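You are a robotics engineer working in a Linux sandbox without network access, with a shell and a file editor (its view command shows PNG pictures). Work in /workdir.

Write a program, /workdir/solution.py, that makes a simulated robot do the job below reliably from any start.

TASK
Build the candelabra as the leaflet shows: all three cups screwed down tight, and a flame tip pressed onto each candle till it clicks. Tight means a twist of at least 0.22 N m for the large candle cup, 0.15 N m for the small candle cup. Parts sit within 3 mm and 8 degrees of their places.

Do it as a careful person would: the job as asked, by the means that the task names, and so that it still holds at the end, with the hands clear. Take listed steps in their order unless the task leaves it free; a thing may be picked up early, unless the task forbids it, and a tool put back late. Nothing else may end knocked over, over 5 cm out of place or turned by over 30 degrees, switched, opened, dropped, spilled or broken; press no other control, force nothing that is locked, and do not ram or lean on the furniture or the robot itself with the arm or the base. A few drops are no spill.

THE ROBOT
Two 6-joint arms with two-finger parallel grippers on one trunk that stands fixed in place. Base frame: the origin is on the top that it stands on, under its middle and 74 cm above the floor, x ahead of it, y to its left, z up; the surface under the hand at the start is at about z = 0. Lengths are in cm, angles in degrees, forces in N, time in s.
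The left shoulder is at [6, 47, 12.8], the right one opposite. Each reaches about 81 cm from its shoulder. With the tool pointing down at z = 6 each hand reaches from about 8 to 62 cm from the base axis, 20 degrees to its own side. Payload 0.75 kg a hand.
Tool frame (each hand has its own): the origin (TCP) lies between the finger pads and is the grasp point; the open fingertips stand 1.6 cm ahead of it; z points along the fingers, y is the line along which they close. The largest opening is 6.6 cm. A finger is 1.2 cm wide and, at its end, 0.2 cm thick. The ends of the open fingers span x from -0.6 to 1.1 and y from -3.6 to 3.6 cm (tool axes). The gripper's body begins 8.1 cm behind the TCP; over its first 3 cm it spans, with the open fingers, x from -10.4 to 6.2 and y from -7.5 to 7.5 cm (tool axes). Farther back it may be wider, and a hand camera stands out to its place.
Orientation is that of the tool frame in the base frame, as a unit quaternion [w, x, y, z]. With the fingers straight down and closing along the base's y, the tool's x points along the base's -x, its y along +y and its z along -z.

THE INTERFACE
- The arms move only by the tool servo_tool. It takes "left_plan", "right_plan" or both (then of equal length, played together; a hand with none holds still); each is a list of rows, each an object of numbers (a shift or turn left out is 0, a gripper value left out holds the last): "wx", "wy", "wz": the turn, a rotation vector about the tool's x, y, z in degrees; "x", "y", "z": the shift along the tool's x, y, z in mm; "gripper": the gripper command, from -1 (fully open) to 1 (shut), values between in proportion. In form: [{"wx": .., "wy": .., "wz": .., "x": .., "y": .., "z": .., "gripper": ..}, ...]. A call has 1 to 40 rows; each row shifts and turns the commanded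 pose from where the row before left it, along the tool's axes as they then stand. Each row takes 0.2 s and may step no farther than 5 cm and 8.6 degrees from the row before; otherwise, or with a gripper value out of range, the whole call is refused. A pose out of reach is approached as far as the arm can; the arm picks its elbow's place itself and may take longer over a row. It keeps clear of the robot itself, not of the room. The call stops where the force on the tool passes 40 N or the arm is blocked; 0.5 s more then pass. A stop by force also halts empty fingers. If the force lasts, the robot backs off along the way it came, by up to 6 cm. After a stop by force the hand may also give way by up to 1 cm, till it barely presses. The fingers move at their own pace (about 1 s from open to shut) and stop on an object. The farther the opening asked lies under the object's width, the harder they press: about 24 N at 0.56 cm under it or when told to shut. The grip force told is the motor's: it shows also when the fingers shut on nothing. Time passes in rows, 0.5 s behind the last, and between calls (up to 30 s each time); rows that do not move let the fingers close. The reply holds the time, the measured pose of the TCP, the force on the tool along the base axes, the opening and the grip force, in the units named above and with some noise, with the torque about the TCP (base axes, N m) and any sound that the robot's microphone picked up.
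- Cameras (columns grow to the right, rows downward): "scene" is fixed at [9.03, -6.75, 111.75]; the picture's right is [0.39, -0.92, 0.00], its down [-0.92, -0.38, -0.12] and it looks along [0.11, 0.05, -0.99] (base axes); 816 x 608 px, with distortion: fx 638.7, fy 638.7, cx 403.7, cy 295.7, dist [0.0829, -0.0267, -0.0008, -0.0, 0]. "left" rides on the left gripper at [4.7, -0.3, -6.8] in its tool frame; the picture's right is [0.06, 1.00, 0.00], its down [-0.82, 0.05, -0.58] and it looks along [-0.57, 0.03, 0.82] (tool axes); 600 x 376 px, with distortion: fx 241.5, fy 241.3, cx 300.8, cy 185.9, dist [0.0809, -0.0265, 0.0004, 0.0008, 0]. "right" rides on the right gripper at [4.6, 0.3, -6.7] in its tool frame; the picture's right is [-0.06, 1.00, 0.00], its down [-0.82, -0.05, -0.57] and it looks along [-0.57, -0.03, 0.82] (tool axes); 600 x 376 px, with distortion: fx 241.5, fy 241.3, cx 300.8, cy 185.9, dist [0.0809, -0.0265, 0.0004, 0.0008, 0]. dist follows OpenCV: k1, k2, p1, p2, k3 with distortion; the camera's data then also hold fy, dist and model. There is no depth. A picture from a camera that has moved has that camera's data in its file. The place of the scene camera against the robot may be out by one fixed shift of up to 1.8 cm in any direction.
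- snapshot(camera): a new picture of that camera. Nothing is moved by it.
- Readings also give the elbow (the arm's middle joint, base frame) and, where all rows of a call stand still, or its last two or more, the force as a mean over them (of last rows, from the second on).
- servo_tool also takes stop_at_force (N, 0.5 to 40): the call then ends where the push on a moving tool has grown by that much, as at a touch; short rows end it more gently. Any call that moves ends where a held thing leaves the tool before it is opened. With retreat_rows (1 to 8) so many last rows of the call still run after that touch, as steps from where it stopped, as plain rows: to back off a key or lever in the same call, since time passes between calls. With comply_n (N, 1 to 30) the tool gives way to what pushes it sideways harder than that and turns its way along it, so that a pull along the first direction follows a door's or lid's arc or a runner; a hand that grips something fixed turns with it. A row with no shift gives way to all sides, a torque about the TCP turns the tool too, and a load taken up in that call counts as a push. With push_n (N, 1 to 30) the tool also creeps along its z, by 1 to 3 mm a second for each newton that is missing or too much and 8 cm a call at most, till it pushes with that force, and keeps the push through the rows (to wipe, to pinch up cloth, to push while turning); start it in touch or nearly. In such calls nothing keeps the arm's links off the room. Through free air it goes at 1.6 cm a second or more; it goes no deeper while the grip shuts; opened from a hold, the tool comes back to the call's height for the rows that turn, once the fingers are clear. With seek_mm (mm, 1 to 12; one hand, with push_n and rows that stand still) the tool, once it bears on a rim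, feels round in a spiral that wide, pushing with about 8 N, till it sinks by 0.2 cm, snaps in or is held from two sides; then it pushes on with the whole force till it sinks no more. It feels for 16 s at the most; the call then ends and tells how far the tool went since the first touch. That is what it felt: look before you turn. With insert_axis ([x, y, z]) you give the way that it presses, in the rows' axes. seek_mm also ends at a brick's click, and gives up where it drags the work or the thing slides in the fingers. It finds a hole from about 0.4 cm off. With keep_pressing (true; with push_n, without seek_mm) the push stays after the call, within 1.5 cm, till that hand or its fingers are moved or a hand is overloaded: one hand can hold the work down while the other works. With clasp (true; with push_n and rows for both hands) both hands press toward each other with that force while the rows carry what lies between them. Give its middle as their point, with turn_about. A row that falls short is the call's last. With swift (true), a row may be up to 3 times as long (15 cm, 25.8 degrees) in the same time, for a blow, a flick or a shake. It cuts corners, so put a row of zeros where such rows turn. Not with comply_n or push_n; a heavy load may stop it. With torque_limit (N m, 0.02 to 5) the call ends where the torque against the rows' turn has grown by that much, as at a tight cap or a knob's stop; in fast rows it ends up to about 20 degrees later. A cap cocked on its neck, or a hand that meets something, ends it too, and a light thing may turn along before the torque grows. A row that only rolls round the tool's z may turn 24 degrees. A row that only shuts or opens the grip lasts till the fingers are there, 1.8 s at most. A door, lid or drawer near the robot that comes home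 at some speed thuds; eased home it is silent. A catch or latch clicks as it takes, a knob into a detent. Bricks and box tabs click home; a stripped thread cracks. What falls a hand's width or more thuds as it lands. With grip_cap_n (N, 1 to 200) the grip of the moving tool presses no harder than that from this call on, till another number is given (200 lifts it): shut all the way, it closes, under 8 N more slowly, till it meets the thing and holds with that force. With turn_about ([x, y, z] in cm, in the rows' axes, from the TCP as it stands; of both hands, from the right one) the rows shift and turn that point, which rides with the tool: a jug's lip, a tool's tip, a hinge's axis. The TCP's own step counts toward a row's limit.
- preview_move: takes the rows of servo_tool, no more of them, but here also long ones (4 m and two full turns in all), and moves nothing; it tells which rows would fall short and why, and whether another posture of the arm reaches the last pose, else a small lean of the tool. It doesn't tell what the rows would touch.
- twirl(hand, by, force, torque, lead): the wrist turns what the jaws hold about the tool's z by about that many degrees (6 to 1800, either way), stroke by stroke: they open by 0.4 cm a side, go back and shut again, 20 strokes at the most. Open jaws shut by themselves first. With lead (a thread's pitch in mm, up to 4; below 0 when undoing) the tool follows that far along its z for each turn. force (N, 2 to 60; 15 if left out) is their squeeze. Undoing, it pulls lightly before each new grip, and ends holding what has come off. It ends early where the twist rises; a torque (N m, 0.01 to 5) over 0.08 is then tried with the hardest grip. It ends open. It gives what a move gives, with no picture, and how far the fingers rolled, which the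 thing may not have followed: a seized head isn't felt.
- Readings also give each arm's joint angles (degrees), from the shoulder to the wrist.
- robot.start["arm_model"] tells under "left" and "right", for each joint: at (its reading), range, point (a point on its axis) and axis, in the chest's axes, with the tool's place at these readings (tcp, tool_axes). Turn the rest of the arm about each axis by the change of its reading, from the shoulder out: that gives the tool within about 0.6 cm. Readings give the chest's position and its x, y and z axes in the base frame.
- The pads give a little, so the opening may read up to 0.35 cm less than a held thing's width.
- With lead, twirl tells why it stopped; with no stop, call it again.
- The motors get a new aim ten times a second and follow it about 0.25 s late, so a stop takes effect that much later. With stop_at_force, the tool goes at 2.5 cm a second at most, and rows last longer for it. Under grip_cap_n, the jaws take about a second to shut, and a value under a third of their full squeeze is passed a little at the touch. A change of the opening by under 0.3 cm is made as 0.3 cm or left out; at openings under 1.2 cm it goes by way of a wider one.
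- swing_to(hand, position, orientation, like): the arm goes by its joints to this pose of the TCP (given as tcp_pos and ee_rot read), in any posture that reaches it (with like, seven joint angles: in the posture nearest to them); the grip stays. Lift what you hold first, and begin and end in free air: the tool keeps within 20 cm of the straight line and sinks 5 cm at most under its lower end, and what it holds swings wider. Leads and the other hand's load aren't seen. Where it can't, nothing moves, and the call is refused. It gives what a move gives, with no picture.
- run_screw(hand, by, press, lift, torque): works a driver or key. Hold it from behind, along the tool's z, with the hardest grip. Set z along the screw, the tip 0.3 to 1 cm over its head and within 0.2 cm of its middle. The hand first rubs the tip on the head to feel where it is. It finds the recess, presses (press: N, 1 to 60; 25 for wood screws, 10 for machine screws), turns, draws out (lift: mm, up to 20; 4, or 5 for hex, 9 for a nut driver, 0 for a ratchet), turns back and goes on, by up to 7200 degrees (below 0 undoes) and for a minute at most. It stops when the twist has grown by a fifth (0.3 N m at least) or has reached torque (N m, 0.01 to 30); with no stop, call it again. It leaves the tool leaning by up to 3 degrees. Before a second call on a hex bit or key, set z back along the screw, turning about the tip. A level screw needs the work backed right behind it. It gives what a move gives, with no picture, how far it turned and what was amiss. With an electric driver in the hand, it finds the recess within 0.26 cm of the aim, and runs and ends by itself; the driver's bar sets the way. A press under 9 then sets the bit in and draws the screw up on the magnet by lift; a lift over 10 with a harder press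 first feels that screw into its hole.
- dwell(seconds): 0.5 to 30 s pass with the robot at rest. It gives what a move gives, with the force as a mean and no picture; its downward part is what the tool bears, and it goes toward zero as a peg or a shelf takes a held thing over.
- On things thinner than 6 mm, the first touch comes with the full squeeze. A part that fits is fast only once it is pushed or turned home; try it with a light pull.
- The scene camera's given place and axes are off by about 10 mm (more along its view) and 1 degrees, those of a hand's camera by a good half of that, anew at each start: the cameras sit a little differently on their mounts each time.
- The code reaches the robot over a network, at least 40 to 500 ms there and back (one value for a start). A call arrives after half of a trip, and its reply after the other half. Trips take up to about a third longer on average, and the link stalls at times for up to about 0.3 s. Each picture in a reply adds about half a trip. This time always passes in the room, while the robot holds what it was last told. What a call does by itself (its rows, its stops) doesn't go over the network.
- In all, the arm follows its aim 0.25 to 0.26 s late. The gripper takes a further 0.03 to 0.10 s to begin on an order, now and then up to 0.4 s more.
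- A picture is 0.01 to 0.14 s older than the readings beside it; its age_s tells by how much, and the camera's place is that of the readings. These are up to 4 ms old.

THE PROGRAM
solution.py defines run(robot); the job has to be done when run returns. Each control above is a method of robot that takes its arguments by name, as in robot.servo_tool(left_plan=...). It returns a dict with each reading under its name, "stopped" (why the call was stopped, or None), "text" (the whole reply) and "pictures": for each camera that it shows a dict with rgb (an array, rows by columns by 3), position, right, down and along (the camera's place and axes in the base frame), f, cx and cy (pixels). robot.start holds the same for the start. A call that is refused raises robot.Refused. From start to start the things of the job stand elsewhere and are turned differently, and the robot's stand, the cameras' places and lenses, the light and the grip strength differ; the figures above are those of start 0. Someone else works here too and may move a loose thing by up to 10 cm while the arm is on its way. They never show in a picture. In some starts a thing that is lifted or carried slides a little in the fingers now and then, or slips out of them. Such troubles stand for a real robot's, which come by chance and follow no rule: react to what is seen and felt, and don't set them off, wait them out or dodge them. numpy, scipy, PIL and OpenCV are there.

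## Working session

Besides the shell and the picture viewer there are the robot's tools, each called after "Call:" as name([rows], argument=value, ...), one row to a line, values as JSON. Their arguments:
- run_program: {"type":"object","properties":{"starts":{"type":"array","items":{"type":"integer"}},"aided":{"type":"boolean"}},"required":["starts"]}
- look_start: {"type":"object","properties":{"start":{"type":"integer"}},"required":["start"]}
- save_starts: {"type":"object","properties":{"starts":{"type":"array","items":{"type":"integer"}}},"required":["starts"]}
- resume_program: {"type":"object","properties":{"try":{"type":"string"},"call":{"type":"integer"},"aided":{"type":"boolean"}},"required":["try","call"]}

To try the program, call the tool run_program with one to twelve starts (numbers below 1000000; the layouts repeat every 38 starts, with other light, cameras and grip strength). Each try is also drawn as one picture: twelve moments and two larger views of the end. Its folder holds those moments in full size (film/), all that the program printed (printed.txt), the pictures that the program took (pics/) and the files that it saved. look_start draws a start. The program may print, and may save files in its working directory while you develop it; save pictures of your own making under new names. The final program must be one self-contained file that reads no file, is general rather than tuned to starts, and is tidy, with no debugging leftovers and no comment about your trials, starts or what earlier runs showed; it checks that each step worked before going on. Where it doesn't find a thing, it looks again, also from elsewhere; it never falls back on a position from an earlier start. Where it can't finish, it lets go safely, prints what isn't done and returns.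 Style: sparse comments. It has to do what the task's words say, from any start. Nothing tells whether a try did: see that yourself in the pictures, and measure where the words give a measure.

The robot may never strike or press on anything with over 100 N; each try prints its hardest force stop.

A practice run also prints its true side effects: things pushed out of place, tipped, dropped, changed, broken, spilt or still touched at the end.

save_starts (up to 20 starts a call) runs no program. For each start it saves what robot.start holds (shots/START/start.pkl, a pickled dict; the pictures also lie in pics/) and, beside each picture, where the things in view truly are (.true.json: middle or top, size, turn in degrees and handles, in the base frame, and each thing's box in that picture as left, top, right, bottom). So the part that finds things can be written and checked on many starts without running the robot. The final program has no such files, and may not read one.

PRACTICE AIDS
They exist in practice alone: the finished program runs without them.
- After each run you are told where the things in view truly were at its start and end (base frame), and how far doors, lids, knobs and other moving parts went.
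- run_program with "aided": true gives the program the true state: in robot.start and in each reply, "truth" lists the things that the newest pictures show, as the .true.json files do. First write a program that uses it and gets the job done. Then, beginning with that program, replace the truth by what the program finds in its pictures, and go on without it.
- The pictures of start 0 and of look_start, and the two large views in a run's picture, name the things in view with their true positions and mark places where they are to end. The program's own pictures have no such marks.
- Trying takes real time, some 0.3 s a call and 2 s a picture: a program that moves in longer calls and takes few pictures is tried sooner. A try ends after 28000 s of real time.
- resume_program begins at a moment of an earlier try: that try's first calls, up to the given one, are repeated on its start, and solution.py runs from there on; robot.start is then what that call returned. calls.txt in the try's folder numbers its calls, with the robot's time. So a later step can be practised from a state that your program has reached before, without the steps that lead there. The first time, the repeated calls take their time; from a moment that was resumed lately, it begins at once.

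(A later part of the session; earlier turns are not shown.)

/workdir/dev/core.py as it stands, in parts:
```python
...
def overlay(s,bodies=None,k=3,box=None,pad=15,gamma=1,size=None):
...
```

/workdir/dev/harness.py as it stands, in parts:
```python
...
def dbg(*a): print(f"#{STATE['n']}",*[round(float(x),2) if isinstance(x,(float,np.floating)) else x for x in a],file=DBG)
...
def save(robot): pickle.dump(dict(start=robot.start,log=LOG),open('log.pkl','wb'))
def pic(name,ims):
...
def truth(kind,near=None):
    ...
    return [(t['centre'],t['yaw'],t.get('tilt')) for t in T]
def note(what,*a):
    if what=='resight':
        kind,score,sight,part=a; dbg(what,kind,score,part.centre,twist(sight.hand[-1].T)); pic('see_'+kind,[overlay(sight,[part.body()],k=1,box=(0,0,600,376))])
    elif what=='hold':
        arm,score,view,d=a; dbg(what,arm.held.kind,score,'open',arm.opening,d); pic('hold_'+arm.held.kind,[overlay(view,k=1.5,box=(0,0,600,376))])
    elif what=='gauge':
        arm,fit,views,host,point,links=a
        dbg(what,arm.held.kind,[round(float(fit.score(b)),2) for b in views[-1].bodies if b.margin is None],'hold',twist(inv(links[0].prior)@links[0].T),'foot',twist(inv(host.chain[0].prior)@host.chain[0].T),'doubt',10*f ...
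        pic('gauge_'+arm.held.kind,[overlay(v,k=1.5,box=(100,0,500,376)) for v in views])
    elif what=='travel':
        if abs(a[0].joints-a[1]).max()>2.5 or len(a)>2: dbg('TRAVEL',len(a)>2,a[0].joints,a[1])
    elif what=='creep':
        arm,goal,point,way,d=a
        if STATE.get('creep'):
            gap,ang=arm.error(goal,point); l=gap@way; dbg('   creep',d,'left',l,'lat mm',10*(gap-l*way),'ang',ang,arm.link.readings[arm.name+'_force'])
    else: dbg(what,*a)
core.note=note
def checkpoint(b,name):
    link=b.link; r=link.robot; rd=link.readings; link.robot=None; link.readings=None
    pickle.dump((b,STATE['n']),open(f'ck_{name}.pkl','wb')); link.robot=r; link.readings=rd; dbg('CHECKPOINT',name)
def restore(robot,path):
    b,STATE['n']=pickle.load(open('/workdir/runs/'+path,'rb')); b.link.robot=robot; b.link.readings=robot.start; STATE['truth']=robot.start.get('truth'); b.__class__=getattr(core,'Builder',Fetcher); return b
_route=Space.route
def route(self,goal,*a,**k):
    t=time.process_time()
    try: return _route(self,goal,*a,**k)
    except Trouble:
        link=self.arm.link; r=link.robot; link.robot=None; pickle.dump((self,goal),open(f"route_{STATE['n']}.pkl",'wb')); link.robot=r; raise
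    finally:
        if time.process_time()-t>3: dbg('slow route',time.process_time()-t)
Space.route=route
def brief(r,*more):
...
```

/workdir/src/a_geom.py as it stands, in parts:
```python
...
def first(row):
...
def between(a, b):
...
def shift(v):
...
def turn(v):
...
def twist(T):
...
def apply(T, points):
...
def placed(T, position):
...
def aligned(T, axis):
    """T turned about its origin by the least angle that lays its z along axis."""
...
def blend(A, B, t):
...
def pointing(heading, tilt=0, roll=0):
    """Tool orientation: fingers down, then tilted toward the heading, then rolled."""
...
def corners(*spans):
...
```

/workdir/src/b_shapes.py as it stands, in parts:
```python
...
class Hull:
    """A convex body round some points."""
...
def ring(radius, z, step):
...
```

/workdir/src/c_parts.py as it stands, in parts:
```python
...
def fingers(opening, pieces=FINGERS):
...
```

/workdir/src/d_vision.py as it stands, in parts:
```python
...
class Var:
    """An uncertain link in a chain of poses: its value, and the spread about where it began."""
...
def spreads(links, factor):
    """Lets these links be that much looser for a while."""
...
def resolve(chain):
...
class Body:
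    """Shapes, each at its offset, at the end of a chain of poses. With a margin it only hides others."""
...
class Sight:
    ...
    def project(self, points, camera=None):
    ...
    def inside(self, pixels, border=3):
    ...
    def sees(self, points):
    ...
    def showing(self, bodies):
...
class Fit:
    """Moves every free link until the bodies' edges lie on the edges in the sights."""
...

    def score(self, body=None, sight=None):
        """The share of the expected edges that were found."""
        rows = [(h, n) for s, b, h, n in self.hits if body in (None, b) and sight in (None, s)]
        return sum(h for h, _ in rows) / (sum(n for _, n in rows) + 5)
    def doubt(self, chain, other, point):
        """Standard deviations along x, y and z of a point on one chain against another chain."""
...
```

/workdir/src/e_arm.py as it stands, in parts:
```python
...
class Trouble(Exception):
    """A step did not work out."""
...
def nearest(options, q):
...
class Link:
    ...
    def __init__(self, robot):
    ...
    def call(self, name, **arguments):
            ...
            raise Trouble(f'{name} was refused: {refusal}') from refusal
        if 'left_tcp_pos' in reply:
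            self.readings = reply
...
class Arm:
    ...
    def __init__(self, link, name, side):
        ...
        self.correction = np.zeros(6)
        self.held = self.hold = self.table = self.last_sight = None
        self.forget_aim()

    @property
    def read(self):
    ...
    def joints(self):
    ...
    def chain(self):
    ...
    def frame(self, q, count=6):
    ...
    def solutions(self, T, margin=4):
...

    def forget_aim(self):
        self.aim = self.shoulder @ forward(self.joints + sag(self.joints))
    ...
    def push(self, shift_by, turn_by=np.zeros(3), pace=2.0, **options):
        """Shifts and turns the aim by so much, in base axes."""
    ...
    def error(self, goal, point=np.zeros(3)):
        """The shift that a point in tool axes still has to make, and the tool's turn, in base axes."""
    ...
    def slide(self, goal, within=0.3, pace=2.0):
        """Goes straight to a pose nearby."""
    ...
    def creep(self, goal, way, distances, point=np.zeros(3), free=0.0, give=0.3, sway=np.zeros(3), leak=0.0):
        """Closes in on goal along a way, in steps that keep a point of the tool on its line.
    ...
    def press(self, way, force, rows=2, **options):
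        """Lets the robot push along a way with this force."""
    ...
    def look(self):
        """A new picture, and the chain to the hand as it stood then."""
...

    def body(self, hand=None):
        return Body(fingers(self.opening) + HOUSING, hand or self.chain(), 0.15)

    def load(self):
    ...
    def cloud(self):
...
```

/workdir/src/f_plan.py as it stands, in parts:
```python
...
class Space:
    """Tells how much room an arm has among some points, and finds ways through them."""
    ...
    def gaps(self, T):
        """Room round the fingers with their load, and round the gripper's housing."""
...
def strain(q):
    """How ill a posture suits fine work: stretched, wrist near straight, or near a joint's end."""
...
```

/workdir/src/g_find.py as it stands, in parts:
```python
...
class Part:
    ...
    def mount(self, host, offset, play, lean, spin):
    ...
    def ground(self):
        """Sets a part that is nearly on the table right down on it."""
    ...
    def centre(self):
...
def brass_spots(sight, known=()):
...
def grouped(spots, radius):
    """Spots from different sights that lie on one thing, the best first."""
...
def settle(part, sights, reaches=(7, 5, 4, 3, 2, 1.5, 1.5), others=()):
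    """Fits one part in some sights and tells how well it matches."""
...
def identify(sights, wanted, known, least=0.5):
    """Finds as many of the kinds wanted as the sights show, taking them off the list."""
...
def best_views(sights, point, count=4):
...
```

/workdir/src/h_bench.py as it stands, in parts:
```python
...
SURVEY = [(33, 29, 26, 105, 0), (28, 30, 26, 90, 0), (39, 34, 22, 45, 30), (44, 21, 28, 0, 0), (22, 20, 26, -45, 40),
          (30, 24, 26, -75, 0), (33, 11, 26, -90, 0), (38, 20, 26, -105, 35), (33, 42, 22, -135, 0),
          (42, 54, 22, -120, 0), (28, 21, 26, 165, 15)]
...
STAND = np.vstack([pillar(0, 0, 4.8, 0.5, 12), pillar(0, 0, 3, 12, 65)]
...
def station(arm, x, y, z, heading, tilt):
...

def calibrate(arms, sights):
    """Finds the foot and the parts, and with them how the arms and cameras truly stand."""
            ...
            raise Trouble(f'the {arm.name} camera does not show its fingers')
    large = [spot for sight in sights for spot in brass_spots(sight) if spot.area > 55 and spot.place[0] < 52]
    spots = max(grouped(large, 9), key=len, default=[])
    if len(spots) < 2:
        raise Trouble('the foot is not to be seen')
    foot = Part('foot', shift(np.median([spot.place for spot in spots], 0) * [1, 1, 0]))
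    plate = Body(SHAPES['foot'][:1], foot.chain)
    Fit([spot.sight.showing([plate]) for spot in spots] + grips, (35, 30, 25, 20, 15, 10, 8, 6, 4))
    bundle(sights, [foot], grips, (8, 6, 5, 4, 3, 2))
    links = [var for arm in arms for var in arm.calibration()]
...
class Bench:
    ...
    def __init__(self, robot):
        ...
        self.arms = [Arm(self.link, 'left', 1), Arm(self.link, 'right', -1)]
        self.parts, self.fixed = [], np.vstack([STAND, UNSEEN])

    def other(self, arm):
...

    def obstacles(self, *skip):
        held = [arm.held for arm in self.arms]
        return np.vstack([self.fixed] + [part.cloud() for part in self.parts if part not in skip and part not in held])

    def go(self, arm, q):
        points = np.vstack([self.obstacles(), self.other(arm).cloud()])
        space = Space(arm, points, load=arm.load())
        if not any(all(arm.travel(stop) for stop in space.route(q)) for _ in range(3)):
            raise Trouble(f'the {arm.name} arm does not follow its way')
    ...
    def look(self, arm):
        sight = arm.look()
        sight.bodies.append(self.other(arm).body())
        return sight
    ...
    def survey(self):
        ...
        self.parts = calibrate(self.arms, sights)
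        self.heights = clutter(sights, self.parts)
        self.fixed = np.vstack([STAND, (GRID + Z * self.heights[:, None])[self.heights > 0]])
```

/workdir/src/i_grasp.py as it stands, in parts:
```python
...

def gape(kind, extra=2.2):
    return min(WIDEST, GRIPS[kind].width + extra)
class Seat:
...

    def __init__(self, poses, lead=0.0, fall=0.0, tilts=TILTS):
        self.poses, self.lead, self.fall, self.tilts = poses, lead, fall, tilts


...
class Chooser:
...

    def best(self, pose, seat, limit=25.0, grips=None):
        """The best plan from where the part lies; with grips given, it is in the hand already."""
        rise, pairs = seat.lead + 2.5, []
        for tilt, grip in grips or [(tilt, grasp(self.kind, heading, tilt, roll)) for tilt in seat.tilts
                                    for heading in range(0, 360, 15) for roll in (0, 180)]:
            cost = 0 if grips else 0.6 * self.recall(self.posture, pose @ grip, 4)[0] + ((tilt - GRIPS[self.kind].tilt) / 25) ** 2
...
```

View /workdir/v/a.png

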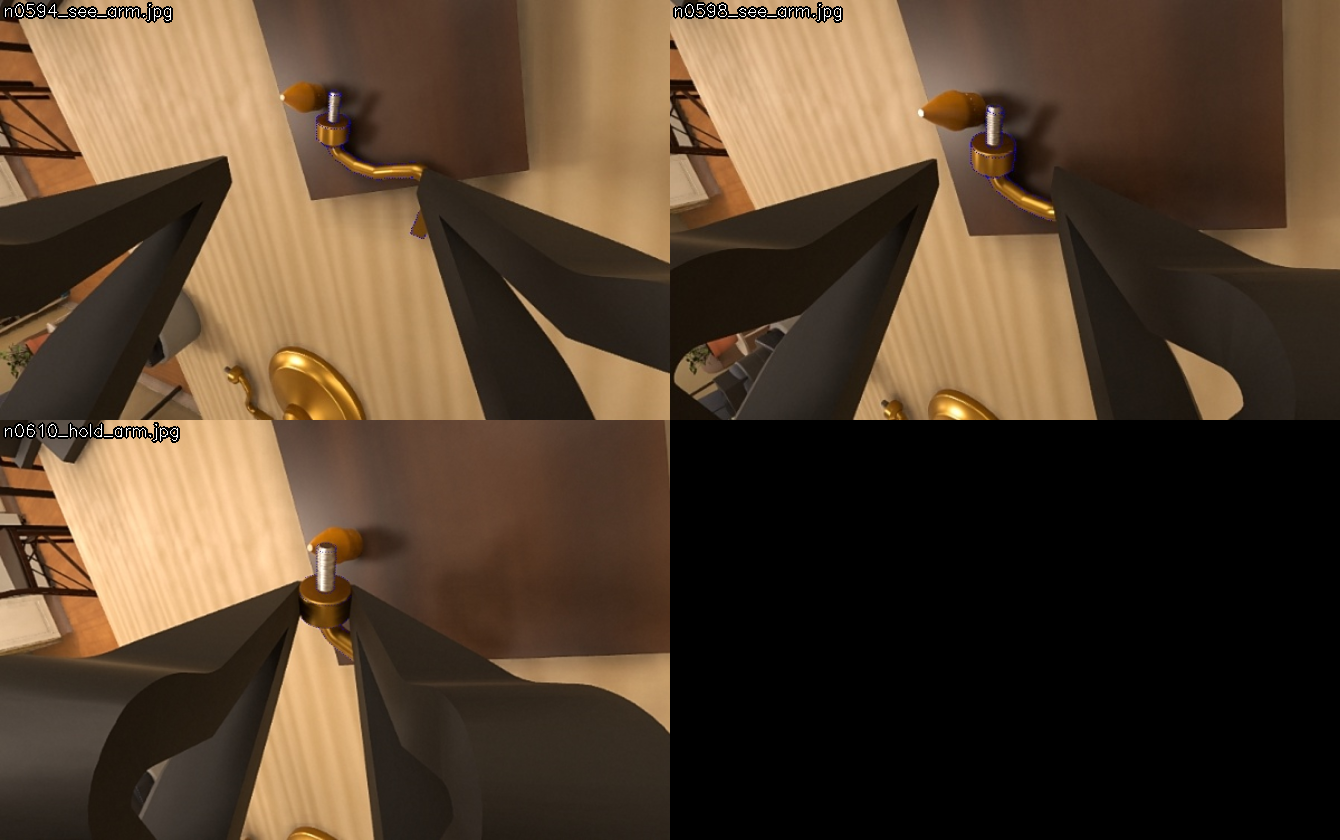

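View /workdir/runs/031_start18/film.png

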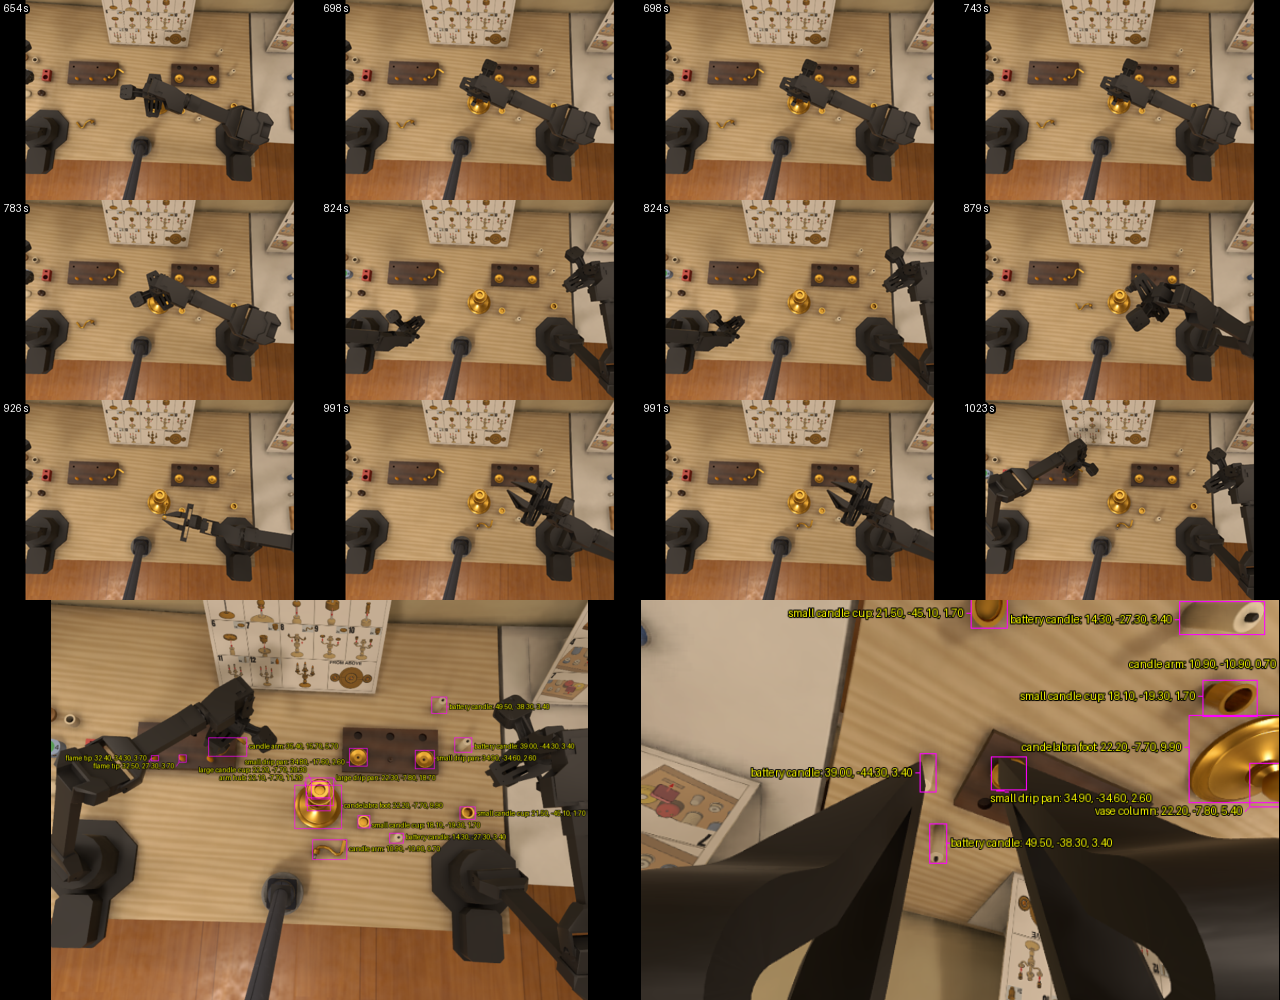

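```bash
cd /workdir; cp -r src src_0700; cat > src/j_skills.py <<'EOF'
# ---------------------------------------------------------------- looking at, taking and holding parts

CLOSE = (14, 11, 8, 6, 4, 3, 2, 1.5, 1.5)
VIEWS = [pointing(heading, tilt, roll) @ shift(-far * Z) for heading in range(0, 360, 20) for tilt in (15, 30, 45, 60)
         for roll in (0, 60, 120, -120, -60) for far in (6, 10)]


class Hands(Bench):
    def near(self, point, within, *skip):
        return [part for part in self.standing(*skip) if norm(part.cloud() - point, axis=1).min() < within]

    def vantage(self, arm, patch, margin=2.0):
        """A posture from which the camera has a clear, slanting view of some points."""
        point, space = patch.mean(0), self.space(arm)
        blockers = [part.body(0) for part in self.near(point, 10)] + self.other(arm).bodies()
        options, best = [], (np.inf, None)
        for T in shift(point) @ VIEWS:
            slant = between((T @ arm.mount.T)[:3, 3] - point, Z)
            options += [(strain(q) + 3 * (q[4] < 0) + ((slant - 55) / 15) ** 2 + abs(q - arm.joints).sum() / 100, T, q)
                        for q in arm.solutions(T)]
        for cost, T, q in sorted(options, key=first):
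            if cost > best[0]:
                break
            cost += 12 * (1 - arm.imagine(T, blockers).sees(patch).mean())
            if cost < best[0] and space.room(q) > margin:
                best = cost, q
        return best[1]

    def resight(self, arm, part):
        """Looks at a part before taking it. Returns its pose as this arm will meet it."""
        sight, before, expected = self.look(arm), part.pose, part.centre
        if part in self.work:
            self.gauge(arm, [sight], expected)
            return part.pose
        part.lay(before)
        with spreads(sight.hand[-1:], 2):
            score = settle(part, [sight], CLOSE, self.near(expected, 8, part))
        note('resight', part.kind, score, sight, part)
        if score < 0.45:
            part.lay(before)
            raise Trouble(f'the {part.kind} is not where it was')
        felt = resolve(sight.hand[:-1])[0] @ inv(resolve(sight.hand)[0]) @ part.pose
        part.ground()
        if norm(part.centre - expected) > 1.2:
            raise Trouble(f'the {part.kind} has moved')
        return felt

    def take(self, plan, part):
        arm = plan.arm
        self.focus = part.centre
        self.rest(self.other(arm))
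        arm.grip(WIDEST)
        self.go(arm, arm.posture(part.pose @ plan.grip @ shift(-STANDOFF * Z), plan.pick))
        arm.way_out = [arm.pose]
        for distances in ((4.5, 3), (2, 1.2, 0.6, 0.2, 0, 0)):
            goal = self.resight(arm, part) @ plan.grip
            arm.grip(gape(part.kind))
            left = arm.creep(goal, goal[:3, 2], distances, Z, free=0, give=0.5)
        note('reached', left, arm.error(goal))
        if left > 0.5:
            raise Trouble(f'the fingers do not get round the {part.kind}')
        arm.grip(0)
        if not arm.holds(part):
            raise Trouble(f'the fingers missed the {part.kind}')
        arm.held, arm.hold, arm.way_out = part, inv(plan.grip), []

    def lift(self, arm):
        arm.creep(shift(4 * Z) @ arm.pose, Z, (3.7, 3.3, 2.7, 1.5, 0))
        self.check_hold(arm)

    def check_hold(self, arm):
        """Measures how the part sits in the fingers; it may have swung about their line of closing."""
        sight, fits = self.look(arm), []
        for swing in (1, 20):
            links = arm.hold_links(swing)
            view = sight.showing([Body(SHAPES[arm.held.kind], sight.hand + links)])
            fits.append((Fit([view], (25, 20, 16) + CLOSE).score() - 0.06 * (swing > 1), resolve(links)[0]))
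            note('hold', arm, fits[-1][0], view, twist(inv(links[0].prior) @ links[0].T), swing)
        score, arm.hold = max(fits, key=first)
        if not arm.holds(arm.held) or score < 0.3:
            raise Trouble(f'the {arm.held.kind} slipped in the fingers')

    def viewpoints(self, arm, hover, point):
        """Two tool poses near hover from which the camera sees a point past the part that it holds."""
        space, patch, options = self.space(arm), point + ring(0.7, 0, 0.8), []
        for offset in np.vstack([ring(2, 0, 1.5), ring(3.5, 0.5, 2.3), ring(5, 1, 2.6)]):
            T = shift(offset) @ hover
            view, q = arm.imagine(T), nearest(arm.solutions(T), arm.joints)
            if q is not None and abs(q - arm.joints).max() < 40 and min(space.gaps(T)) > 0.7:
                seen = view.sees(patch) & view.inside(view.project(patch), 25)
                options.append((seen.mean() - 0.03 * norm(offset) - 0.1 * strain(q), T, point - view.pose[:3, 3]))
        pairs = [(a[0] + b[0] + min(between(a[2], b[2]), 25) / 25, a[1], b[1]) for a, b in itertools.combinations(options, 2)]
        for _, A, B in sorted(pairs, key=first)[::-1]:
            if all(min(space.gaps(blend(P, Q, t))) > 0.6 for P, Q in ((hover, A), (A, B), (B, hover)) for t in (0.33, 0.67)):
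                return A, B
        return [hover]

    def gauge(self, arm, sights, point):
        """Fits the work round a point, and the part held, to some sights, all as this arm meets them."""
        work = {part: part.body() for part in self.near(point, 6) if part in self.work}
        links, views = arm.hold_links(1) if arm.held else [], []
        self.work[0].chain[0].prior = self.work[0].chain[0].T
        for sight in sights:
            hand = sight.hand if sight.arm is arm else views[-1].hand
            views.append(sight.showing([*work.values()] + ([Body(SHAPES[arm.held.kind], hand + links)] if links else [])))
        with spreads([s.hand[-1] for s in sights], 3), spreads([s.hand[-1] for s in sights if s.arm is arm], 0.03):
            fit = Fit(views, CLOSE)
        note('gauge', arm, fit, views, self.work[0], point, links, work)
        if fit.score(*work.values()) < 0.3:
            raise Trouble('the candelabra is not where it was')
        if links:
            arm.hold = resolve(links)[0]
        return {part: fit.score(body) for part, body in work.items()}

    def lower(self, arm, target, heights, free, give=0.3, leak=0.0):
        """Lowers the held part toward a pose, through these heights over it. Returns the height reached."""
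        return arm.creep(target @ inv(arm.hold), -target[:3, 2], heights, arm.hold[:3, 3], free, give, leak=leak)

    def release(self, arm, back=4.0):
        arm.grip(gape(arm.held.kind, 1.0))
        arm.held, arm.way_out = None, []
        goal = arm.pose @ shift(-back * Z)
        arm.creep(goal, -goal[:3, 2], np.linspace(back, 0, 5)[1:])
EOF
python - <<'EOF'
import re
def sub(f,a,b,n=1):
    s=open(f).read(); assert a in s,(f,a); open(f,'w').write(s.replace(a,b,n))
f='src/d_vision.py'
sub(f,'''    def score(self, body=None, sight=None):
        """The share of the expected edges that were found."""
        rows = [(h, n) for s, b, h, n in self.hits if body in (None, b) and sight in (None, s)]''','''    def score(self, *bodies):
        """The share of the expected edges that were found."""
        rows = [(h, n) for _, body, h, n in self.hits if body in bodies or not bodies]''')
f='src/e_arm.py'
sub(f,"self.held = self.hold = self.table = self.last_sight = None\n","self.held = self.hold = self.table = self.last_sight = None\n        self.way_out = []\n")
sub(f,'''    def forget_aim(self):''','''    def posture(self, T, like):
        q = nearest(self.solutions(T, 1), like)
        if q is None or abs(q - like).max() > 70:
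            raise Trouble(f'the {self.name} arm does not reach that far')
        return q

    def forget_aim(self):''')
sub(f,'''    def body(self, hand=None):
        return Body(fingers(self.opening) + HOUSING, hand or self.chain(), 0.15)
''','''    def imagine(self, T, blockers=()):
        """The camera's view if the tool stood at T."""
        view = copy.copy(self.last_sight)
        view.chain = [T, self.mount]
        view.bodies = [Body(fingers(self.opening), [T], 0.2), *blockers]
        if self.held:
            view.bodies.append(Body(SHAPES[self.held.kind], [T, self.hold], 0.2))
        return view

    def body(self):
        return Body(fingers(self.opening) + HOUSING, self.chain(), 0.15)

    def bodies(self):
        forearm = Body(turned(Hull(corners(*FOREARM[0]))), [self.frame(self.joints, 3)], 0.15)
        return [self.body(), forearm] + ([Body(SHAPES[self.held.kind], [self.pose, self.hold], 0)] if self.held else [])

    def holds(self, part):
        return abs(self.opening - GRIPS[part.kind].width) < 0.5

    def hold_links(self, swing):
        grip = shift(GRIPS[self.held.kind].point)
        point = shift((self.hold @ grip)[:3, 3])
        spin = 3 * Z * (self.held.kind in ('hub', 'arm'))
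        return [Var(point, 0.3, (1, swing, 1)), Var(inv(point) @ self.hold @ grip, 0, spin), inv(grip)]
''')
sub(f,'''        if 'left_tcp_pos' in reply:''','''        if 'left_tcp_pos' in reply:''')
f='src/h_bench.py'
sub(f,'''    def obstacles(self, *skip):
        held = [arm.held for arm in self.arms]
        return np.vstack([self.fixed] + [part.cloud() for part in self.parts if part not in skip and part not in held])

    def go(self, arm, q):
        points = np.vstack([self.obstacles(), self.other(arm).cloud()])
        space = Space(arm, points, load=arm.load())
''','''    def standing(self, *skip):
        return [part for part in self.parts if part not in skip and all(part is not arm.held for arm in self.arms)]

    def obstacles(self, *skip):
        return np.vstack([self.fixed] + [part.cloud() for part in self.standing(*skip)])

    def space(self, arm):
        return Space(arm, np.vstack([self.obstacles(), self.other(arm).cloud()]), load=arm.load())

    def go(self, arm, q):
        space = self.space(arm)
''')
sub(f,"self.parts, self.fixed = [], np.vstack([STAND, UNSEEN])","self.parts, self.work, self.fixed, self.focus = [], [], np.vstack([STAND, UNSEEN]), np.zeros(3)")
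sub(f,"sight.bodies.append(self.other(arm).body())","sight.bodies += self.other(arm).bodies()[:2]")
sub(f,'''        self.heights = clutter(sights, self.parts)
        self.fixed = np.vstack([STAND, (GRID + Z * self.heights[:, None])[self.heights > 0]])''','''        for part in self.parts:
            part.ground()
        heights = clutter(sights, self.parts)
        tops = (GRID + Z * heights[:, None])[heights > 0]
        racks = tops[(tops[:, 2] == RACK) & (abs(tops[:, 0] - 32) < 18) & (abs(tops[:, 1]) < 45)]
        self.fixed = np.vstack([STAND, tops] + [racks + step for step in (X / 2, Y / 2, (X + Y) / 2)])''')
sub(f,'''    large = [spot for sight in sights for spot in brass_spots(sight) if spot.area > 55 and spot.place[0] < 52]
    spots = max(grouped(large, 9), key=len, default=[])
    if len(spots) < 2:
        raise Trouble('the foot is not to be seen')
    foot = Part('foot', shift(np.median([spot.place for spot in spots], 0) * [1, 1, 0]))
    plate = Body(SHAPES['foot'][:1], foot.chain)
    Fit([spot.sight.showing([plate]) for spot in spots] + grips, (35, 30, 25, 20, 15, 10, 8, 6, 4))
''','''    foot = find_foot(sights, grips)
    if foot is None:
        raise Trouble('the foot is not to be seen')
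''')
sub(f,'''def calibrate(arms, sights):''','''def find_foot(sights, extra=()):
    large = [spot for sight in sights for spot in brass_spots(sight) if spot.area > 55 and spot.place[0] < 52]
    spots = max(grouped(large, 9), key=len, default=[])
    if len(spots) < 2:
        return None
    foot = Part('foot', shift(np.median([spot.place for spot in spots], 0) * [1, 1, 0]))
    plate = Body(SHAPES['foot'][:1], foot.chain)
    Fit([spot.sight.showing([plate]) for spot in spots] + list(extra), (35, 30, 25, 20, 15, 10, 8, 6, 4))
    return foot


def calibrate(arms, sights):''')
f='src/i_grasp.py'
sub(f,'''for heading in range(0, 360, 15) for roll in (0, 180)]:''','''for heading in headings(self.kind, tilt) for roll in (0, 180)]:''')
sub(f,'''def gape(kind''','''def headings(kind, tilt):
    """A slanting hand keeps to the sides of a candle arm."""
    return [a for a in range(0, 360, 15) if kind != 'arm' or tilt < 30 or abs(a % 180 - 90) <= 30]


def gape(kind''')
EOF
cat > src/k_fetch.py <<'EOF'
# ---------------------------------------------------------------- bringing parts within reach, and finding them again

SPOTS = corners(range(10, 46, 2), range(-40, 40, 2), [0])


def resting(kind, spot):
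    """The ways in which a part may be left at a spot on the table."""
    if kind != 'arm':
        return [shift(spot) @ spin for spin in SPINS]
    flat = turn(Y * -4) @ turn(X * 90) @ shift(-CENTRES[kind])
    flat = shift(-Z * apply(flat, CLOUDS[kind])[:, 2].min()) @ flat
    return [shift(spot) @ spin @ flat for spin in SPINS]


def footprint(site):
    """The table under the finished candelabra."""
    return apply(site, np.vstack([ring(6, 0, 1), ring(3, 0, 1), ring(2.5, 0, 1) + 8 * X, ring(2.5, 0, 1) - 8 * X, 0 * Z]))


def cheapest(choosers, pose, seat, limit=25.0):
    plan = None
    for chooser in choosers:
        plan = chooser.best(pose, seat, plan.cost if plan else limit) or plan
    return plan


class Fetcher(Hands):
    site = None

    def loose(self, kind=None):
        return [part for part in self.standing(*self.work) if kind in (None, part.kind)]

    def choosers(self, part):
        points = self.obstacles(part)
        return [Chooser(arm, part.kind, points) for arm in self.arms]

    def free_spots(self, part, near, count):
        """Open places on the table, spread out, the best first."""
        size, taken = np.ptp(CLOUDS[part.kind][:, 0]) / 2, self.obstacles(part)
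        if part.kind != 'foot':
            taken = np.vstack([taken, footprint(self.site)])
        room = cKDTree(taken[:, :2]).query(SPOTS[:, :2])[0] - size
        cost, spots = norm(SPOTS - near, axis=1) / 8 + 12 / room.clip(0.1, 8), []
        for spot in SPOTS[cost.argsort()][:(room > 2.5).sum()]:
            if all(norm(spot - other) > 6 for other in spots):
                spots.append(spot)
        return spots[:count]

    def relay(self, part, choosers, seat, limit):
        """A plan that takes a part to a spot from where it can be taken to its seat."""
        best = None
        for spot in self.free_spots(part, self.site[:3, 3] * [1, 0, 0], 8):
            poses = resting(part.kind, spot)
            for group in [[T] for T in poses[::2]] if part.kind == 'arm' else [poses]:
                second = cheapest(choosers, group[0], seat, min(limit, 12))
                opener = second and cheapest(choosers, part.pose, Seat(group), limit - second.cost)
                if opener:
                    best, limit = opener, opener.cost + second.cost
            if best and limit < 9:
                break
        return best

    def fetch(self, parts, seat):
        """Takes one of these parts in a hand that can bring it to the seat."""
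        for _ in range(4):
            options = []
            for part in parts:
                choosers = self.choosers(part)
                plan = cheapest(choosers, part.pose, seat)
                options.append((plan.cost if plan else 28 + norm(part.centre - self.site[:3, 3]) / 99, plan, part, choosers))
            for cost, plan, part, choosers in sorted(options, key=first):
                detour = self.relay(part, choosers, seat, cost - 3) if cost > 8 else None
                if detour or plan:
                    break
            else:
                raise Trouble(f'neither hand can take the {part.kind} to its place')
            note('plan', part, detour or plan, not detour)
            self.take(detour or plan, part)
            self.lift((detour or plan).arm)
            if not detour:
                return plan
            self.set_down(detour)
            parts = [part]
        raise Trouble(f'the {part.kind} does not come within reach')

    def set_down(self, plan):
        arm, part = plan.arm, plan.arm.held
        self.focus = plan.pose[:3, 3]
        self.go(arm, arm.posture(shift(3 * Z) @ plan.pose @ inv(arm.hold), plan.put))
        self.check_hold(arm)
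        self.lower(arm, plan.pose, (2.2, 1.5, 1, 0.6, 0.3, 0.1, -0.1, -0.3), 0.5, 0.25)
        part.lay(placed(plan.pose, [*(arm.pose @ arm.hold)[:2, 3], plan.pose[2, 3]]))
        self.release(arm)
        self.resight(arm, part)

    def put_aside(self, part, arm=None):
        """Moves a part, from the table or from this arm's hand, to a free spot."""
        choosers = [c for c in self.choosers(part) if arm in (None, c.arm)]
        pose = arm.pose @ arm.hold if arm else part.pose
        for spot in self.free_spots(part, pose[:3, 3] * [1, 1, 0], 12):
            seat = Seat(resting(part.kind, spot), grips=arm and [(0, inv(arm.hold))])
            plan = cheapest(choosers, pose, seat, 12)
            if plan:
                note('plan', part, plan, 'aside')
                if arm is None:
                    self.take(plan, part)
                    self.lift(plan.arm)
                return self.set_down(plan)
        raise Trouble(f'there is no free spot for the {part.kind}')

    def missing(self):
        return list((collections.Counter(KIT + ['foot']) - collections.Counter(p.kind for p in self.parts)).elements())

    def review(self, sights):
        """Drops the loose parts that are not where they were, and looks for the missing ones."""
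        for part in self.loose():
            views, before = best_views(sights, part.centre), part.pose
            if views and norm(views[0].pose[:3, 3] - part.centre) < 42:
                part.lay(before)
                score = settle(part, views, CLOSE[2:], self.near(part.centre, 10, part))
                note('review', part.kind, score, part.centre)
                part.ground()
                if score < 0.4:
                    self.parts.remove(part)
        if 'foot' in self.missing():
            self.parts += filter(None, [find_foot(sights)])
        with spreads([sight.hand[-1] for sight in sights], 2):
            found = identify(sights, self.missing(), self.parts)
        for part in found:
            part.ground()
        self.parts += found
        note('found', [(p.kind, p.centre, between(p.pose[:3, 2], Z)) for p in found], self.missing(), sights, self.parts)

    def search(self, kind=None):
        """Looks the table over, from where the trouble was outward, till nothing of this kind is missing."""
        sights = []
        for arm in self.arms[::1 if self.focus[1] > 0 else -1]:
            self.rest(self.other(arm))
            arm.grip(WIDEST)
            space = self.space(arm)
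            stations = [q for q in (station(arm, *view) for view in SURVEY) if space.room(q) > 2.5]
            stations.sort(key=lambda q: between(*self.gaze(arm, q)) + norm(self.gaze(arm, q)[1]))
            for group in (stations[:3], stations[3:]):
                for q in group:
                    self.go(arm, q)
                    sights.append(self.look(arm))
                self.review(sights)
                if not any(kind in (None, other) for other in self.missing()):
                    return

    def gaze(self, arm, q):
        T = arm.frame(q)
        return T[:3, 2], self.focus - (T @ arm.mount.T)[:3, 3]
EOF
python - <<'EOF'
def sub(f,a,b,n=1):
    s=open(f).read(); assert a in s,(f,a); open(f,'w').write(s.replace(a,b,n))
f='/workdir/src/i_grasp.py'
sub(f,'''    def __init__(self, poses, lead=0.0, fall=0.0, tilts=TILTS):
        self.poses, self.lead, self.fall, self.tilts = poses, lead, fall, tilts
''','''    def __init__(self, poses, rise=3.0, fall=0.0, tilts=TILTS, grips=None):
        self.poses, self.rise, self.fall, self.tilts, self.grips = poses, rise, fall, tilts, grips
''')
sub(f,'''    def best(self, pose, seat, limit=25.0, grips=None):
        """The best plan from where the part lies; with grips given, it is in the hand already."""
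        rise, pairs = seat.lead + 2.5, []''','''    def best(self, pose, seat, limit=25.0):
        """The best plan from where the part lies; where the seat names grips, it is in the hand already."""
        rise, grips, pairs = seat.rise, seat.grips, []''')
EOF
cat > src/l_build.py <<'EOF'
# ---------------------------------------------------------------- building

# Per step: the kind, the index in the work of the part that carries it, its place there,
# how far over that place it meets its seat, and how far it may be left to slide by itself.
Step = collections.namedtuple('Step', 'kind host place lead fall', defaults=[0])
ROD, PITCH = 19.7, 0.125
STEPS = [Step(kind, 0, shift(z * Z), ROD - z, fall) for kind, z, fall in
         (('vase', 3, 5), ('bead', 7.8, 4), ('hub', 9.8, 3), ('upper column', 12.55, 0), ('large pan', 18.15, 0),
          ('large cup', 18.53, 0))]
STEPS += [Step('arm', 3, turn(Z * a) @ shift((SOCKET, 0, 0.35)), 2.4) for a in (0, 180)]
STEPS += [Step(kind, host, shift((STUD, 0, z)), 6.63 - z) for kind, z in (('small pan', 5.18), ('small cup', 5.56))
          for host in (7, 8)]
STEPS += [Step('candle', host, shift(1.5 * Z), 1.9) for host in (11, 12, 6)]
STEPS += [Step('flame', host, shift(6.15 * Z), 0.57) for host in (13, 14, 15)]
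TORQUES = {'large cup': 0.36, 'small cup': 0.28}


class Builder(Fetcher):
    def choose_site(self, foot):
        """Where the candelabra is to stand, its arms along x, so that both hands reach it and few parts are in the way."""
        options = []
        for x, y in [foot.pose[:2, 3], *corners(range(17, 28), [*range(-14, -5), *range(6, 15)])]:
            site = shift((x, y, 0)) @ turn(Z * -15 * np.sign(y))
            if cKDTree(self.fixed[:, :2]).query(footprint(site)[:, :2])[0].min() > 1:
                cost = len(self.in_the_way(site, foot)) + (abs(x - 22) / 4) ** 3 + (abs(abs(y) - 10) / 3.5) ** 3 + 0.7 * (y > 0)
                options.append((cost + 0.5 * (norm(site[:2, 3] - foot.pose[:2, 3]) > 0), site))
        return min(options, key=first)[1]

    def in_the_way(self, site, foot):
        tree = cKDTree(footprint(site)[:, :2])
        return [part for part in self.loose() if part is not foot and part.cloud()[:, 2].min() < 1
                and tree.query(part.cloud()[:, :2])[0].min() < 1.8]

    def prepare(self):
        """Clears the site and stands the foot on it."""
        foot = self.stock('foot')[0]
        self.site = self.choose_site(foot)
        note('site', self.site[:3, 3], foot.pose[:3, 3], [p.kind for p in self.in_the_way(self.site, foot)])
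        for part in sorted(self.in_the_way(self.site, foot), key=lambda p: -p.centre[2]):
            self.put_aside(part)
        if norm(foot.pose[:2, 3] - self.site[:2, 3]) > 1:
            self.set_down(self.fetch([foot], Seat(resting('foot', self.site[:3, 3]))))
        self.site = placed(self.site, foot.pose[:3, 3] * [1, 1, 0])
        foot.chain = [Var(self.site @ shift(15 * Z), (0.4, 0.4, 0.1), (0.3, 0.3, 0)), shift(-15 * Z)]
        self.work = [foot]

    def stock(self, kind):
        if not self.loose(kind):
            self.search(kind)
        if not self.loose(kind):
            raise Trouble(f'no {kind} is to be found')
        return self.loose(kind)

    def seat(self, step):
        place = self.work[step.host].pose @ step.place
        if step.kind == 'arm':
            return Seat([place], step.lead + 1)
        spins = [turn(Z * a) for a in (-5, 0, 5, 175, 180, 185)] if step.kind == 'hub' else SPINS
        return Seat([place @ spin for spin in spins], step.lead + 2.5, step.fall, (0,) if step.kind in TORQUES else TILTS)

    def bring(self, step):
        """Fetches a part and starts it on its seat."""
        host = self.work[step.host]
        plan = self.fetch(self.stock(step.kind), self.seat(step))
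        arm, place = plan.arm, inv(host.pose) @ plan.pose
        self.focus = plan.pose[:3, 3]
        (self.plug if step.kind == 'arm' else self.thread)(plan, host, place @ shift(step.lead * Z))
        arm.way_out = []
        self.work.append(arm.held)
        arm.held.mount(host, place, *PLAY.get(step.kind, (0.03, 0.4, 0)))
        return arm, plan.fall

    def thread(self, plan, host, mouth):
        """Starts a round part on its rod, or in its cup."""
        arm = plan.arm
        self.go(arm, arm.posture(shift(2.5 * Z) @ host.pose @ mouth @ inv(arm.hold), plan.put))
        for _ in range(3):
            self.check_hold(arm)
            hover, sights = shift(2.5 * Z) @ host.pose @ mouth @ inv(arm.hold), []
            for T in self.viewpoints(arm, hover, (host.pose @ mouth)[:3, 3]):
                arm.slide(T)
                sights.append(self.look(arm))
            self.gauge(arm, sights, (host.pose @ mouth)[:3, 3])
            target, point = host.pose @ mouth, arm.hold[:3, 3]
            goal, way = target @ inv(arm.hold), -target[:3, 2]
            sway = arm.sway(goal, way, point)
            arm.slide(shift(-2.5 * way) @ placed(turn(2.5 * sway) @ target, target[:3, 3]) @ inv(arm.hold))
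            arm.way_out = [arm.pose]
            note('checkpoint', self, 'over')
            depth = -arm.creep(goal, way, np.r_[2.15, 1.8, 1.5, np.arange(1.2, -0.81, -0.25)], point, 0.3, 0.4, sway)
            note('entered', arm, depth)
            if depth < 0.3:
                note('reply', arm.press(way, 5, seek_mm=4))
                depth = -arm.error(goal, point)[0] @ way
                note('entered', arm, depth)
            if depth >= 0.3:
                return
            self.back_out(arm)
        raise Trouble(f'the {arm.held.kind} does not go on')

    def plug(self, plan, hub, mouth):
        """Starts a candle arm's peg in its socket: in from the side, under the pan, with the other hand watching."""
        arm, watcher = plan.arm, self.other(plan.arm)

        def tool(out, up):
            return hub.pose @ mouth @ shift((out, 0, up)) @ inv(arm.hold)

        def measure():
            self.gauge(arm, [self.look(arm), self.look(watcher)], (hub.pose @ mouth)[:3, 3])

        self.go(arm, arm.posture(tool(3.5, 0.9), plan.put))
        self.check_hold(arm)
        watcher.grip(WIDEST)
        self.go(watcher, self.vantage(watcher, apply(hub.pose @ mouth, corners((0, 0.8), (-0.5, 0.5), (0.1, 1))), 4.5))
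        measure()
        arm.way_out = [tool(0.3, 0.8), tool(3.5, 0.9)]
        arm.slide(tool(1.5, 0.9), pace=0.7)
        note('checkpoint', self, 'over')
        for _ in range(4):
            arm.slide(tool(0.15, 0.8), 0.15, 0.5)
            self.check_hold(arm)
            measure()
            goal, point = tool(0, 0), arm.hold[:3, 3]
            depth = -arm.creep(goal, -Z, (0.7, 0.6, 0.5, 0.4, 0.3, 0.2, 0.1, 0, -0.15, -0.3, -0.45, -0.6), point, 0.2, 0.3)
            note('entered', arm, depth)
            measure()
            if (inv(hub.pose @ mouth) @ arm.pose @ arm.hold)[2, 3] < -0.3:
                return
        raise Trouble('the peg does not go into its socket')

    def back_out(self, arm):
        while arm.way_out:
            arm.slide(arm.way_out.pop(0), pace=0.7)

    def take_again(self, step, part):
        """Grips a part that is on its seat but not yet home."""
        seat = self.seat(step)
        plan = cheapest(self.choosers(part), part.pose, Seat([part.pose], 0, 0, seat.tilts))
        if plan is None:
            raise Trouble(f'neither hand can take the {part.kind} where it sits')
        self.take(plan, part)
        return plan.arm, step.fall and 1

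    def height(self, arm, step):
        """How far the held part is over its place."""
        return (inv(self.work[step.host].pose @ step.place) @ arm.pose @ arm.hold)[2, 3]

    def slide_home(self, arm, step, fall):
        place = self.work[step.host].pose @ step.place
        place = placed(aligned(arm.pose @ arm.hold, place[:3, 2]), place[:3, 3]) if step.kind != 'arm' else place
        heights = np.r_[np.arange(self.height(arm, step) - 0.6, fall + 0.5, -0.7), fall + 0.25, fall + 0.1]
        if self.height(arm, step) > fall + 0.25:
            note('down', self.lower(arm, place, heights, 99, 0.7, 0.3))

    def regrip(self, arm, axis):
        """Lets go of the cup, turns the wrist back, and grips again on the cup's axis."""
        arm.grip(gape(arm.held.kind, 1.4))
        arm.roll(-150 - arm.joints[5], 20)
        goal = placed(aligned(arm.pose, -Z), axis)
        for _ in range(5):
            gap, angle = arm.error(goal, Z)
            if norm(gap[:2]) < 0.08 and abs(gap[2]) < 0.2:
                break
            arm.push(0.7 * gap, 0.4 * angle)
        note('regrip', 10 * gap, angle)
        arm.grip(0)
        if not arm.holds(arm.held):
            raise Trouble(f'the fingers missed the {arm.held.kind}')

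    def screw(self, arm, step):
        """Turns the held cup down, stroke by stroke, until it takes its torque beyond the wrist's own friction."""
        idle, turned = [], 0
        for _ in range(10):
            start = arm.joints[5]
            if start < 120 and arm.roll(150 - start, 6, 0.25, torque_limit=0.1):
                idle.append(arm.torque)
            elif start < 120:
                friction, last = np.median(idle or [0.15]), 0
                for _ in range(25):
                    arm.roll(2, 3)
                    note('fine', arm.joints[5], arm.torque, friction)
                    if min(last, arm.torque) > friction + TORQUES[step.kind]:
                        arm.roll(-2, 3)
                        return
                    if arm.joints[5] > 168:
                        break
                    last = arm.torque
            turned += arm.joints[5] - start
            note('stroke', turned, idle)
            height = GRIPS[step.kind].point[2] + 0.8 + max(0, 0.45 - turned * PITCH / 360)
            self.regrip(arm, apply(self.work[step.host].pose @ step.place, height * Z))
        raise Trouble(f'the {step.kind} does not get tight')

    def snap(self, arm):
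        """Presses the held flame on, harder and harder, till it clicks."""
        for force in (8, 14, 20, 26):
            if self.link.clicks:
                return
            note('reply', arm.press(-Z, force, 6))
            note('entered', arm, force)
        if not self.link.clicks:
            raise Trouble('the flame does not click')

    def confirm(self, arm, step, part):
        """Looks whether the part sits in its place."""
        link, nominal = part.chain[-1], part.chain[-1].prior
        patch = apply(part.pose, CLOUDS[part.kind].clip(None, [99, 99, 2.5 + 4 * (part.kind == 'arm')])[::7])
        arm.grip(WIDEST) if self.space(arm).room(arm.joints) > 2 else None
        self.go(arm, self.vantage(arm, part.centre + 1.3 * (patch - part.centre)))
        arm.grip(WIDEST)
        sight, best = self.look(arm), (0, nominal)
        with spreads([link], np.array([1, 1, 10, 2, 2, 1])):
            for height in np.arange(0, step.lead, 0.5):
                link.T = link.prior = nominal @ shift(height * Z)
                best = max(best, (self.gauge(arm, [sight], part.centre).get(part, 0), link.T), key=first)
                if best[0] > 0.55:
                    break
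        score, link.T = best
        link.prior, error = nominal, twist(inv(nominal) @ link.T)
        note('confirm', part, score, error)
        if score < 0.4:
            self.work.remove(part)
            self.parts.remove(part)
            raise Trouble(f'the {part.kind} is not on its seat')
        if error[2] > 0.2:
            link.prior = link.T
            raise Trouble(f'the {part.kind} sits {error[2]:.1f} cm too high')

    def fit(self, number):
        step = STEPS[number - 1]
        self.link.clicks = 0
        arm, fall = self.bring(step) if len(self.work) == number else self.take_again(step, self.work[number])
        part = arm.held
        if step.kind in TORQUES:
            self.screw(arm, step)
        elif step.kind == 'flame':
            self.snap(arm)
        else:
            self.slide_home(arm, step, fall)
        self.release(arm)
        part.chain[-1].prior = part.chain[-1].T = placed(part.chain[-1].prior, step.place[:3, 3])
        self.confirm(arm, step, part)

    def let_go(self, arm):
        """Empties the hand without dropping anything, and draws it back."""
        arm.forget_aim()
        if arm.held in self.work:
            self.release(arm)
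        elif arm.held and arm.opening < GRIPS[arm.held.kind].width - 0.9:
            self.parts.remove(arm.held)
            arm.held = None
        elif not arm.held and arm.way_out:
            arm.grip(max(arm.opening + 1, 3.5))
        self.back_out(arm)
        if arm.held:
            self.rest(self.other(arm))
            self.put_aside(arm.held, arm)

    def attempt(self, action, *arguments):
        for count in range(6):
            try:
                if count:
                    for arm in self.arms:
                        self.let_go(arm)
                    self.search()
                return action(*arguments)
            except Trouble as trouble:
                print(f'Trouble: {trouble}.')
                note('trouble', self, trouble)
        raise Trouble('it went wrong too often')


PLAY = {'hub': (0.03, 0.4, 8), 'arm': (0.04, 1, 1.5), 'candle': ((0.1, 0.1, 0.03), 1, 0)}
EOF
python - <<'EOF'
s=open('/workdir/dev/harness.py').read()
a=s.index("def note(what"); b=s.index("core.note=note")
s=s[:a]+'''def note(what,*a):
    if what=='resight':
        kind,score,sight,part=a; dbg(what,kind,score,part.centre,'tilt',between(part.pose[:3,2],Z),truth(kind,part.centre)[:1]); pic('see_'+kind,[overlay(sight,[part.body()],k=1,box=(0,0,600,376))])
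    elif what=='hold':
        arm,score,view,d,swing=a; dbg(what,arm.held.kind,swing,score,'open',arm.opening,d)
        if swing==1: STATE['im']=overlay(view,k=1,box=(0,0,600,376))
        else: pic('hold_'+arm.held.kind,[STATE['im'],overlay(view,k=1,box=(0,0,600,376))])
    elif what=='gauge':
        arm,fit,views,host,point,links,work=a
        dbg(what,{p.kind:round(float(fit.score(b)),2) for p,b in work.items()},'foot',twist(inv(host.chain[0].prior)@host.chain[0].T),*(['held',[round(float(fit.score(v.bodies[-1])),2) for v in views],twist(inv(links[0].prior)@links[0].T),'doubt',10*fit.doubt(host.chain,views[0].hand+links,point)] if links else []))
        pic('gauge_'+(arm.held.kind if links else 'work'),[overlay(v,k=1.5,box=(0,0,600,376)) for v in views])
    elif what=='travel':
        if abs(a[0].joints-a[1]).max()>4: dbg('TRAVEL',len(a)>2,a[0].joints,a[1])
    elif what=='creep':
        arm,goal,point,way,d=a
        if STATE.get('creep'):
            gap,ang=arm.error(goal,point); l=gap@way; dbg('   creep',d,'left',l,'lat mm',10*(gap-l*way),'ang',ang,arm.link.readings[arm.name+'_force'])
    elif what=='plan':
        part,p,direct=a; dbg('PLAN',part.kind,part.centre,p.arm.name,direct,'cost',p.cost,'tilt',between(-p.grip[:3,2],Z),'fall',p.fall,p.pose[:3,3],p.pick.round() if p.pick is not None else None,p.put.round())
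    elif what=='entered':
        arm,d=a; dbg(what,d,truth(arm.held.kind,arm.pose[:3,3])[:1],truth('foot'))
    elif what=='confirm':
        part,score,e=a; dbg('CONFIRM',part.kind,score,e,part.centre,truth(part.kind,part.centre)[:1],truth('foot'))
    elif what=='reply': brief(a[0])
    elif what=='checkpoint':
        if STATE.get('over'): checkpoint(a[0],f'{a[1]}{len(a[0].work)}')
    elif what=='trouble': dbg('TROUBLE',a[1],'|',' < '.join(f.name for f in traceback.extract_tb(a[1].__traceback__)[::-1]))
    elif what=='found':
        dbg('FOUND',a[0],'missing',a[1]); pic('found',[overlay(s,[p.body() for p in a[3]],k=1,box=(0,0,600,376)) for s in a[2][-6:]])
    else: dbg(what,*a)
'''+s[b:]
s=s.replace('''    link=b.link; r=link.robot; rd=link.readings; link.robot=None; link.readings=None
    pickle.dump((b,STATE['n']),open(f'ck_{name}.pkl','wb')); link.robot=r; link.readings=rd; dbg('CHECKPOINT',name)''','''    b.link.call('dwell',seconds=.5); link=b.link; r=link.robot; rd=link.readings; link.robot=None; link.readings={k:v for k,v in rd.items() if k!='pictures'}
    pickle.dump((b,STATE['n']),open(f'ck_{name}.pkl','wb')); link.robot=r; link.readings=rd; dbg('CHECKPOINT',name,'cpu',time.process_time(),'t',rd['time'])''')
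s+='''
def build(b,first=0,last=18):
    for n in range(first,last+1):
        b.attempt(b.fit,n) if n else b.attempt(b.prepare)
        checkpoint(b,str(n))
'''
open('/workdir/dev/harness.py','w').write(s)
EOF
cat > solution.py <<'EOF'
import sys; sys.path.insert(0,'/workdir/dev')
from harness import *
def run(robot):
    try:
        b=Builder(robot); b.survey(); save(robot); STATE['keep']=False; dbg([(p.kind,p.centre) for p in b.parts],b.missing()); checkpoint(b,'survey')
        build(b,0,6)
    except Exception: dbg(traceback.format_exc()); print('failed')
EOF
cd dev && python -c "
from core import *
b,n=pickle.load(open('/workdir/runs/013_start18/ck_survey.pkl','rb'))
b.link.readings=pickle.load(open('/workdir/runs/013_start18/log.pkl','rb'))['start']
b.__class__=Builder; b.work=[]
foot=b.parts[0]; t=time.time(); s=b.choose_site(foot); print(s, time.time()-t,[p.kind for p in b.in_the_way(s,foot)])
t=time.time(); print(b.vantage(b.arms[1],foot.centre+ring(2,0,1)),time.time()-t)
"; grep -n "^def \|^class " ../src/*.py | awk -F'[ (:]' '{print $4}' | sort | uniq -d; grep -n "^[A-Za-z_, ]* = " ../src/*.py | cut -d: -f3 | cut -d= -f1 | tr ',' '\n' | tr -d ' ' | sort | uniq -d
```

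```text
[[  0.97  -0.26   0.    24.  ]
 [  0.26   0.97   0.   -10.  ]
 [  0.     0.     1.     0.  ]
 [  0.     0.     0.     1.  ]] 0.689481258392334 []
[ 72.     8.87  99.2  -21.14  47.5   44.53] 0.18476033210754395
E
J
P
T
_
a
angle
arm
b
back
before
bend
best
blocked
blue
bright
c
camera
centre
choosers
cost
count
d
depth
dice
due
extra
eye
fall
flat
foot
forearm
found
front
gap
goal
grips
hand
height
heights
i
j
k
keep
last
lean
least
left
limit
links
low
mask
middle
misses
n
near
new
normal
offset
options
out
pairs
part
parts
patch
path
pixels
place
plan
point
points
poses
q
rack
ray
rays
red
reply
rim
rise
rows
s
score
seat
seen
shares
sight
sights
site
slope
space
spare
spots
start
step
stops
t
taken
view
views
weight
x
y
z
```

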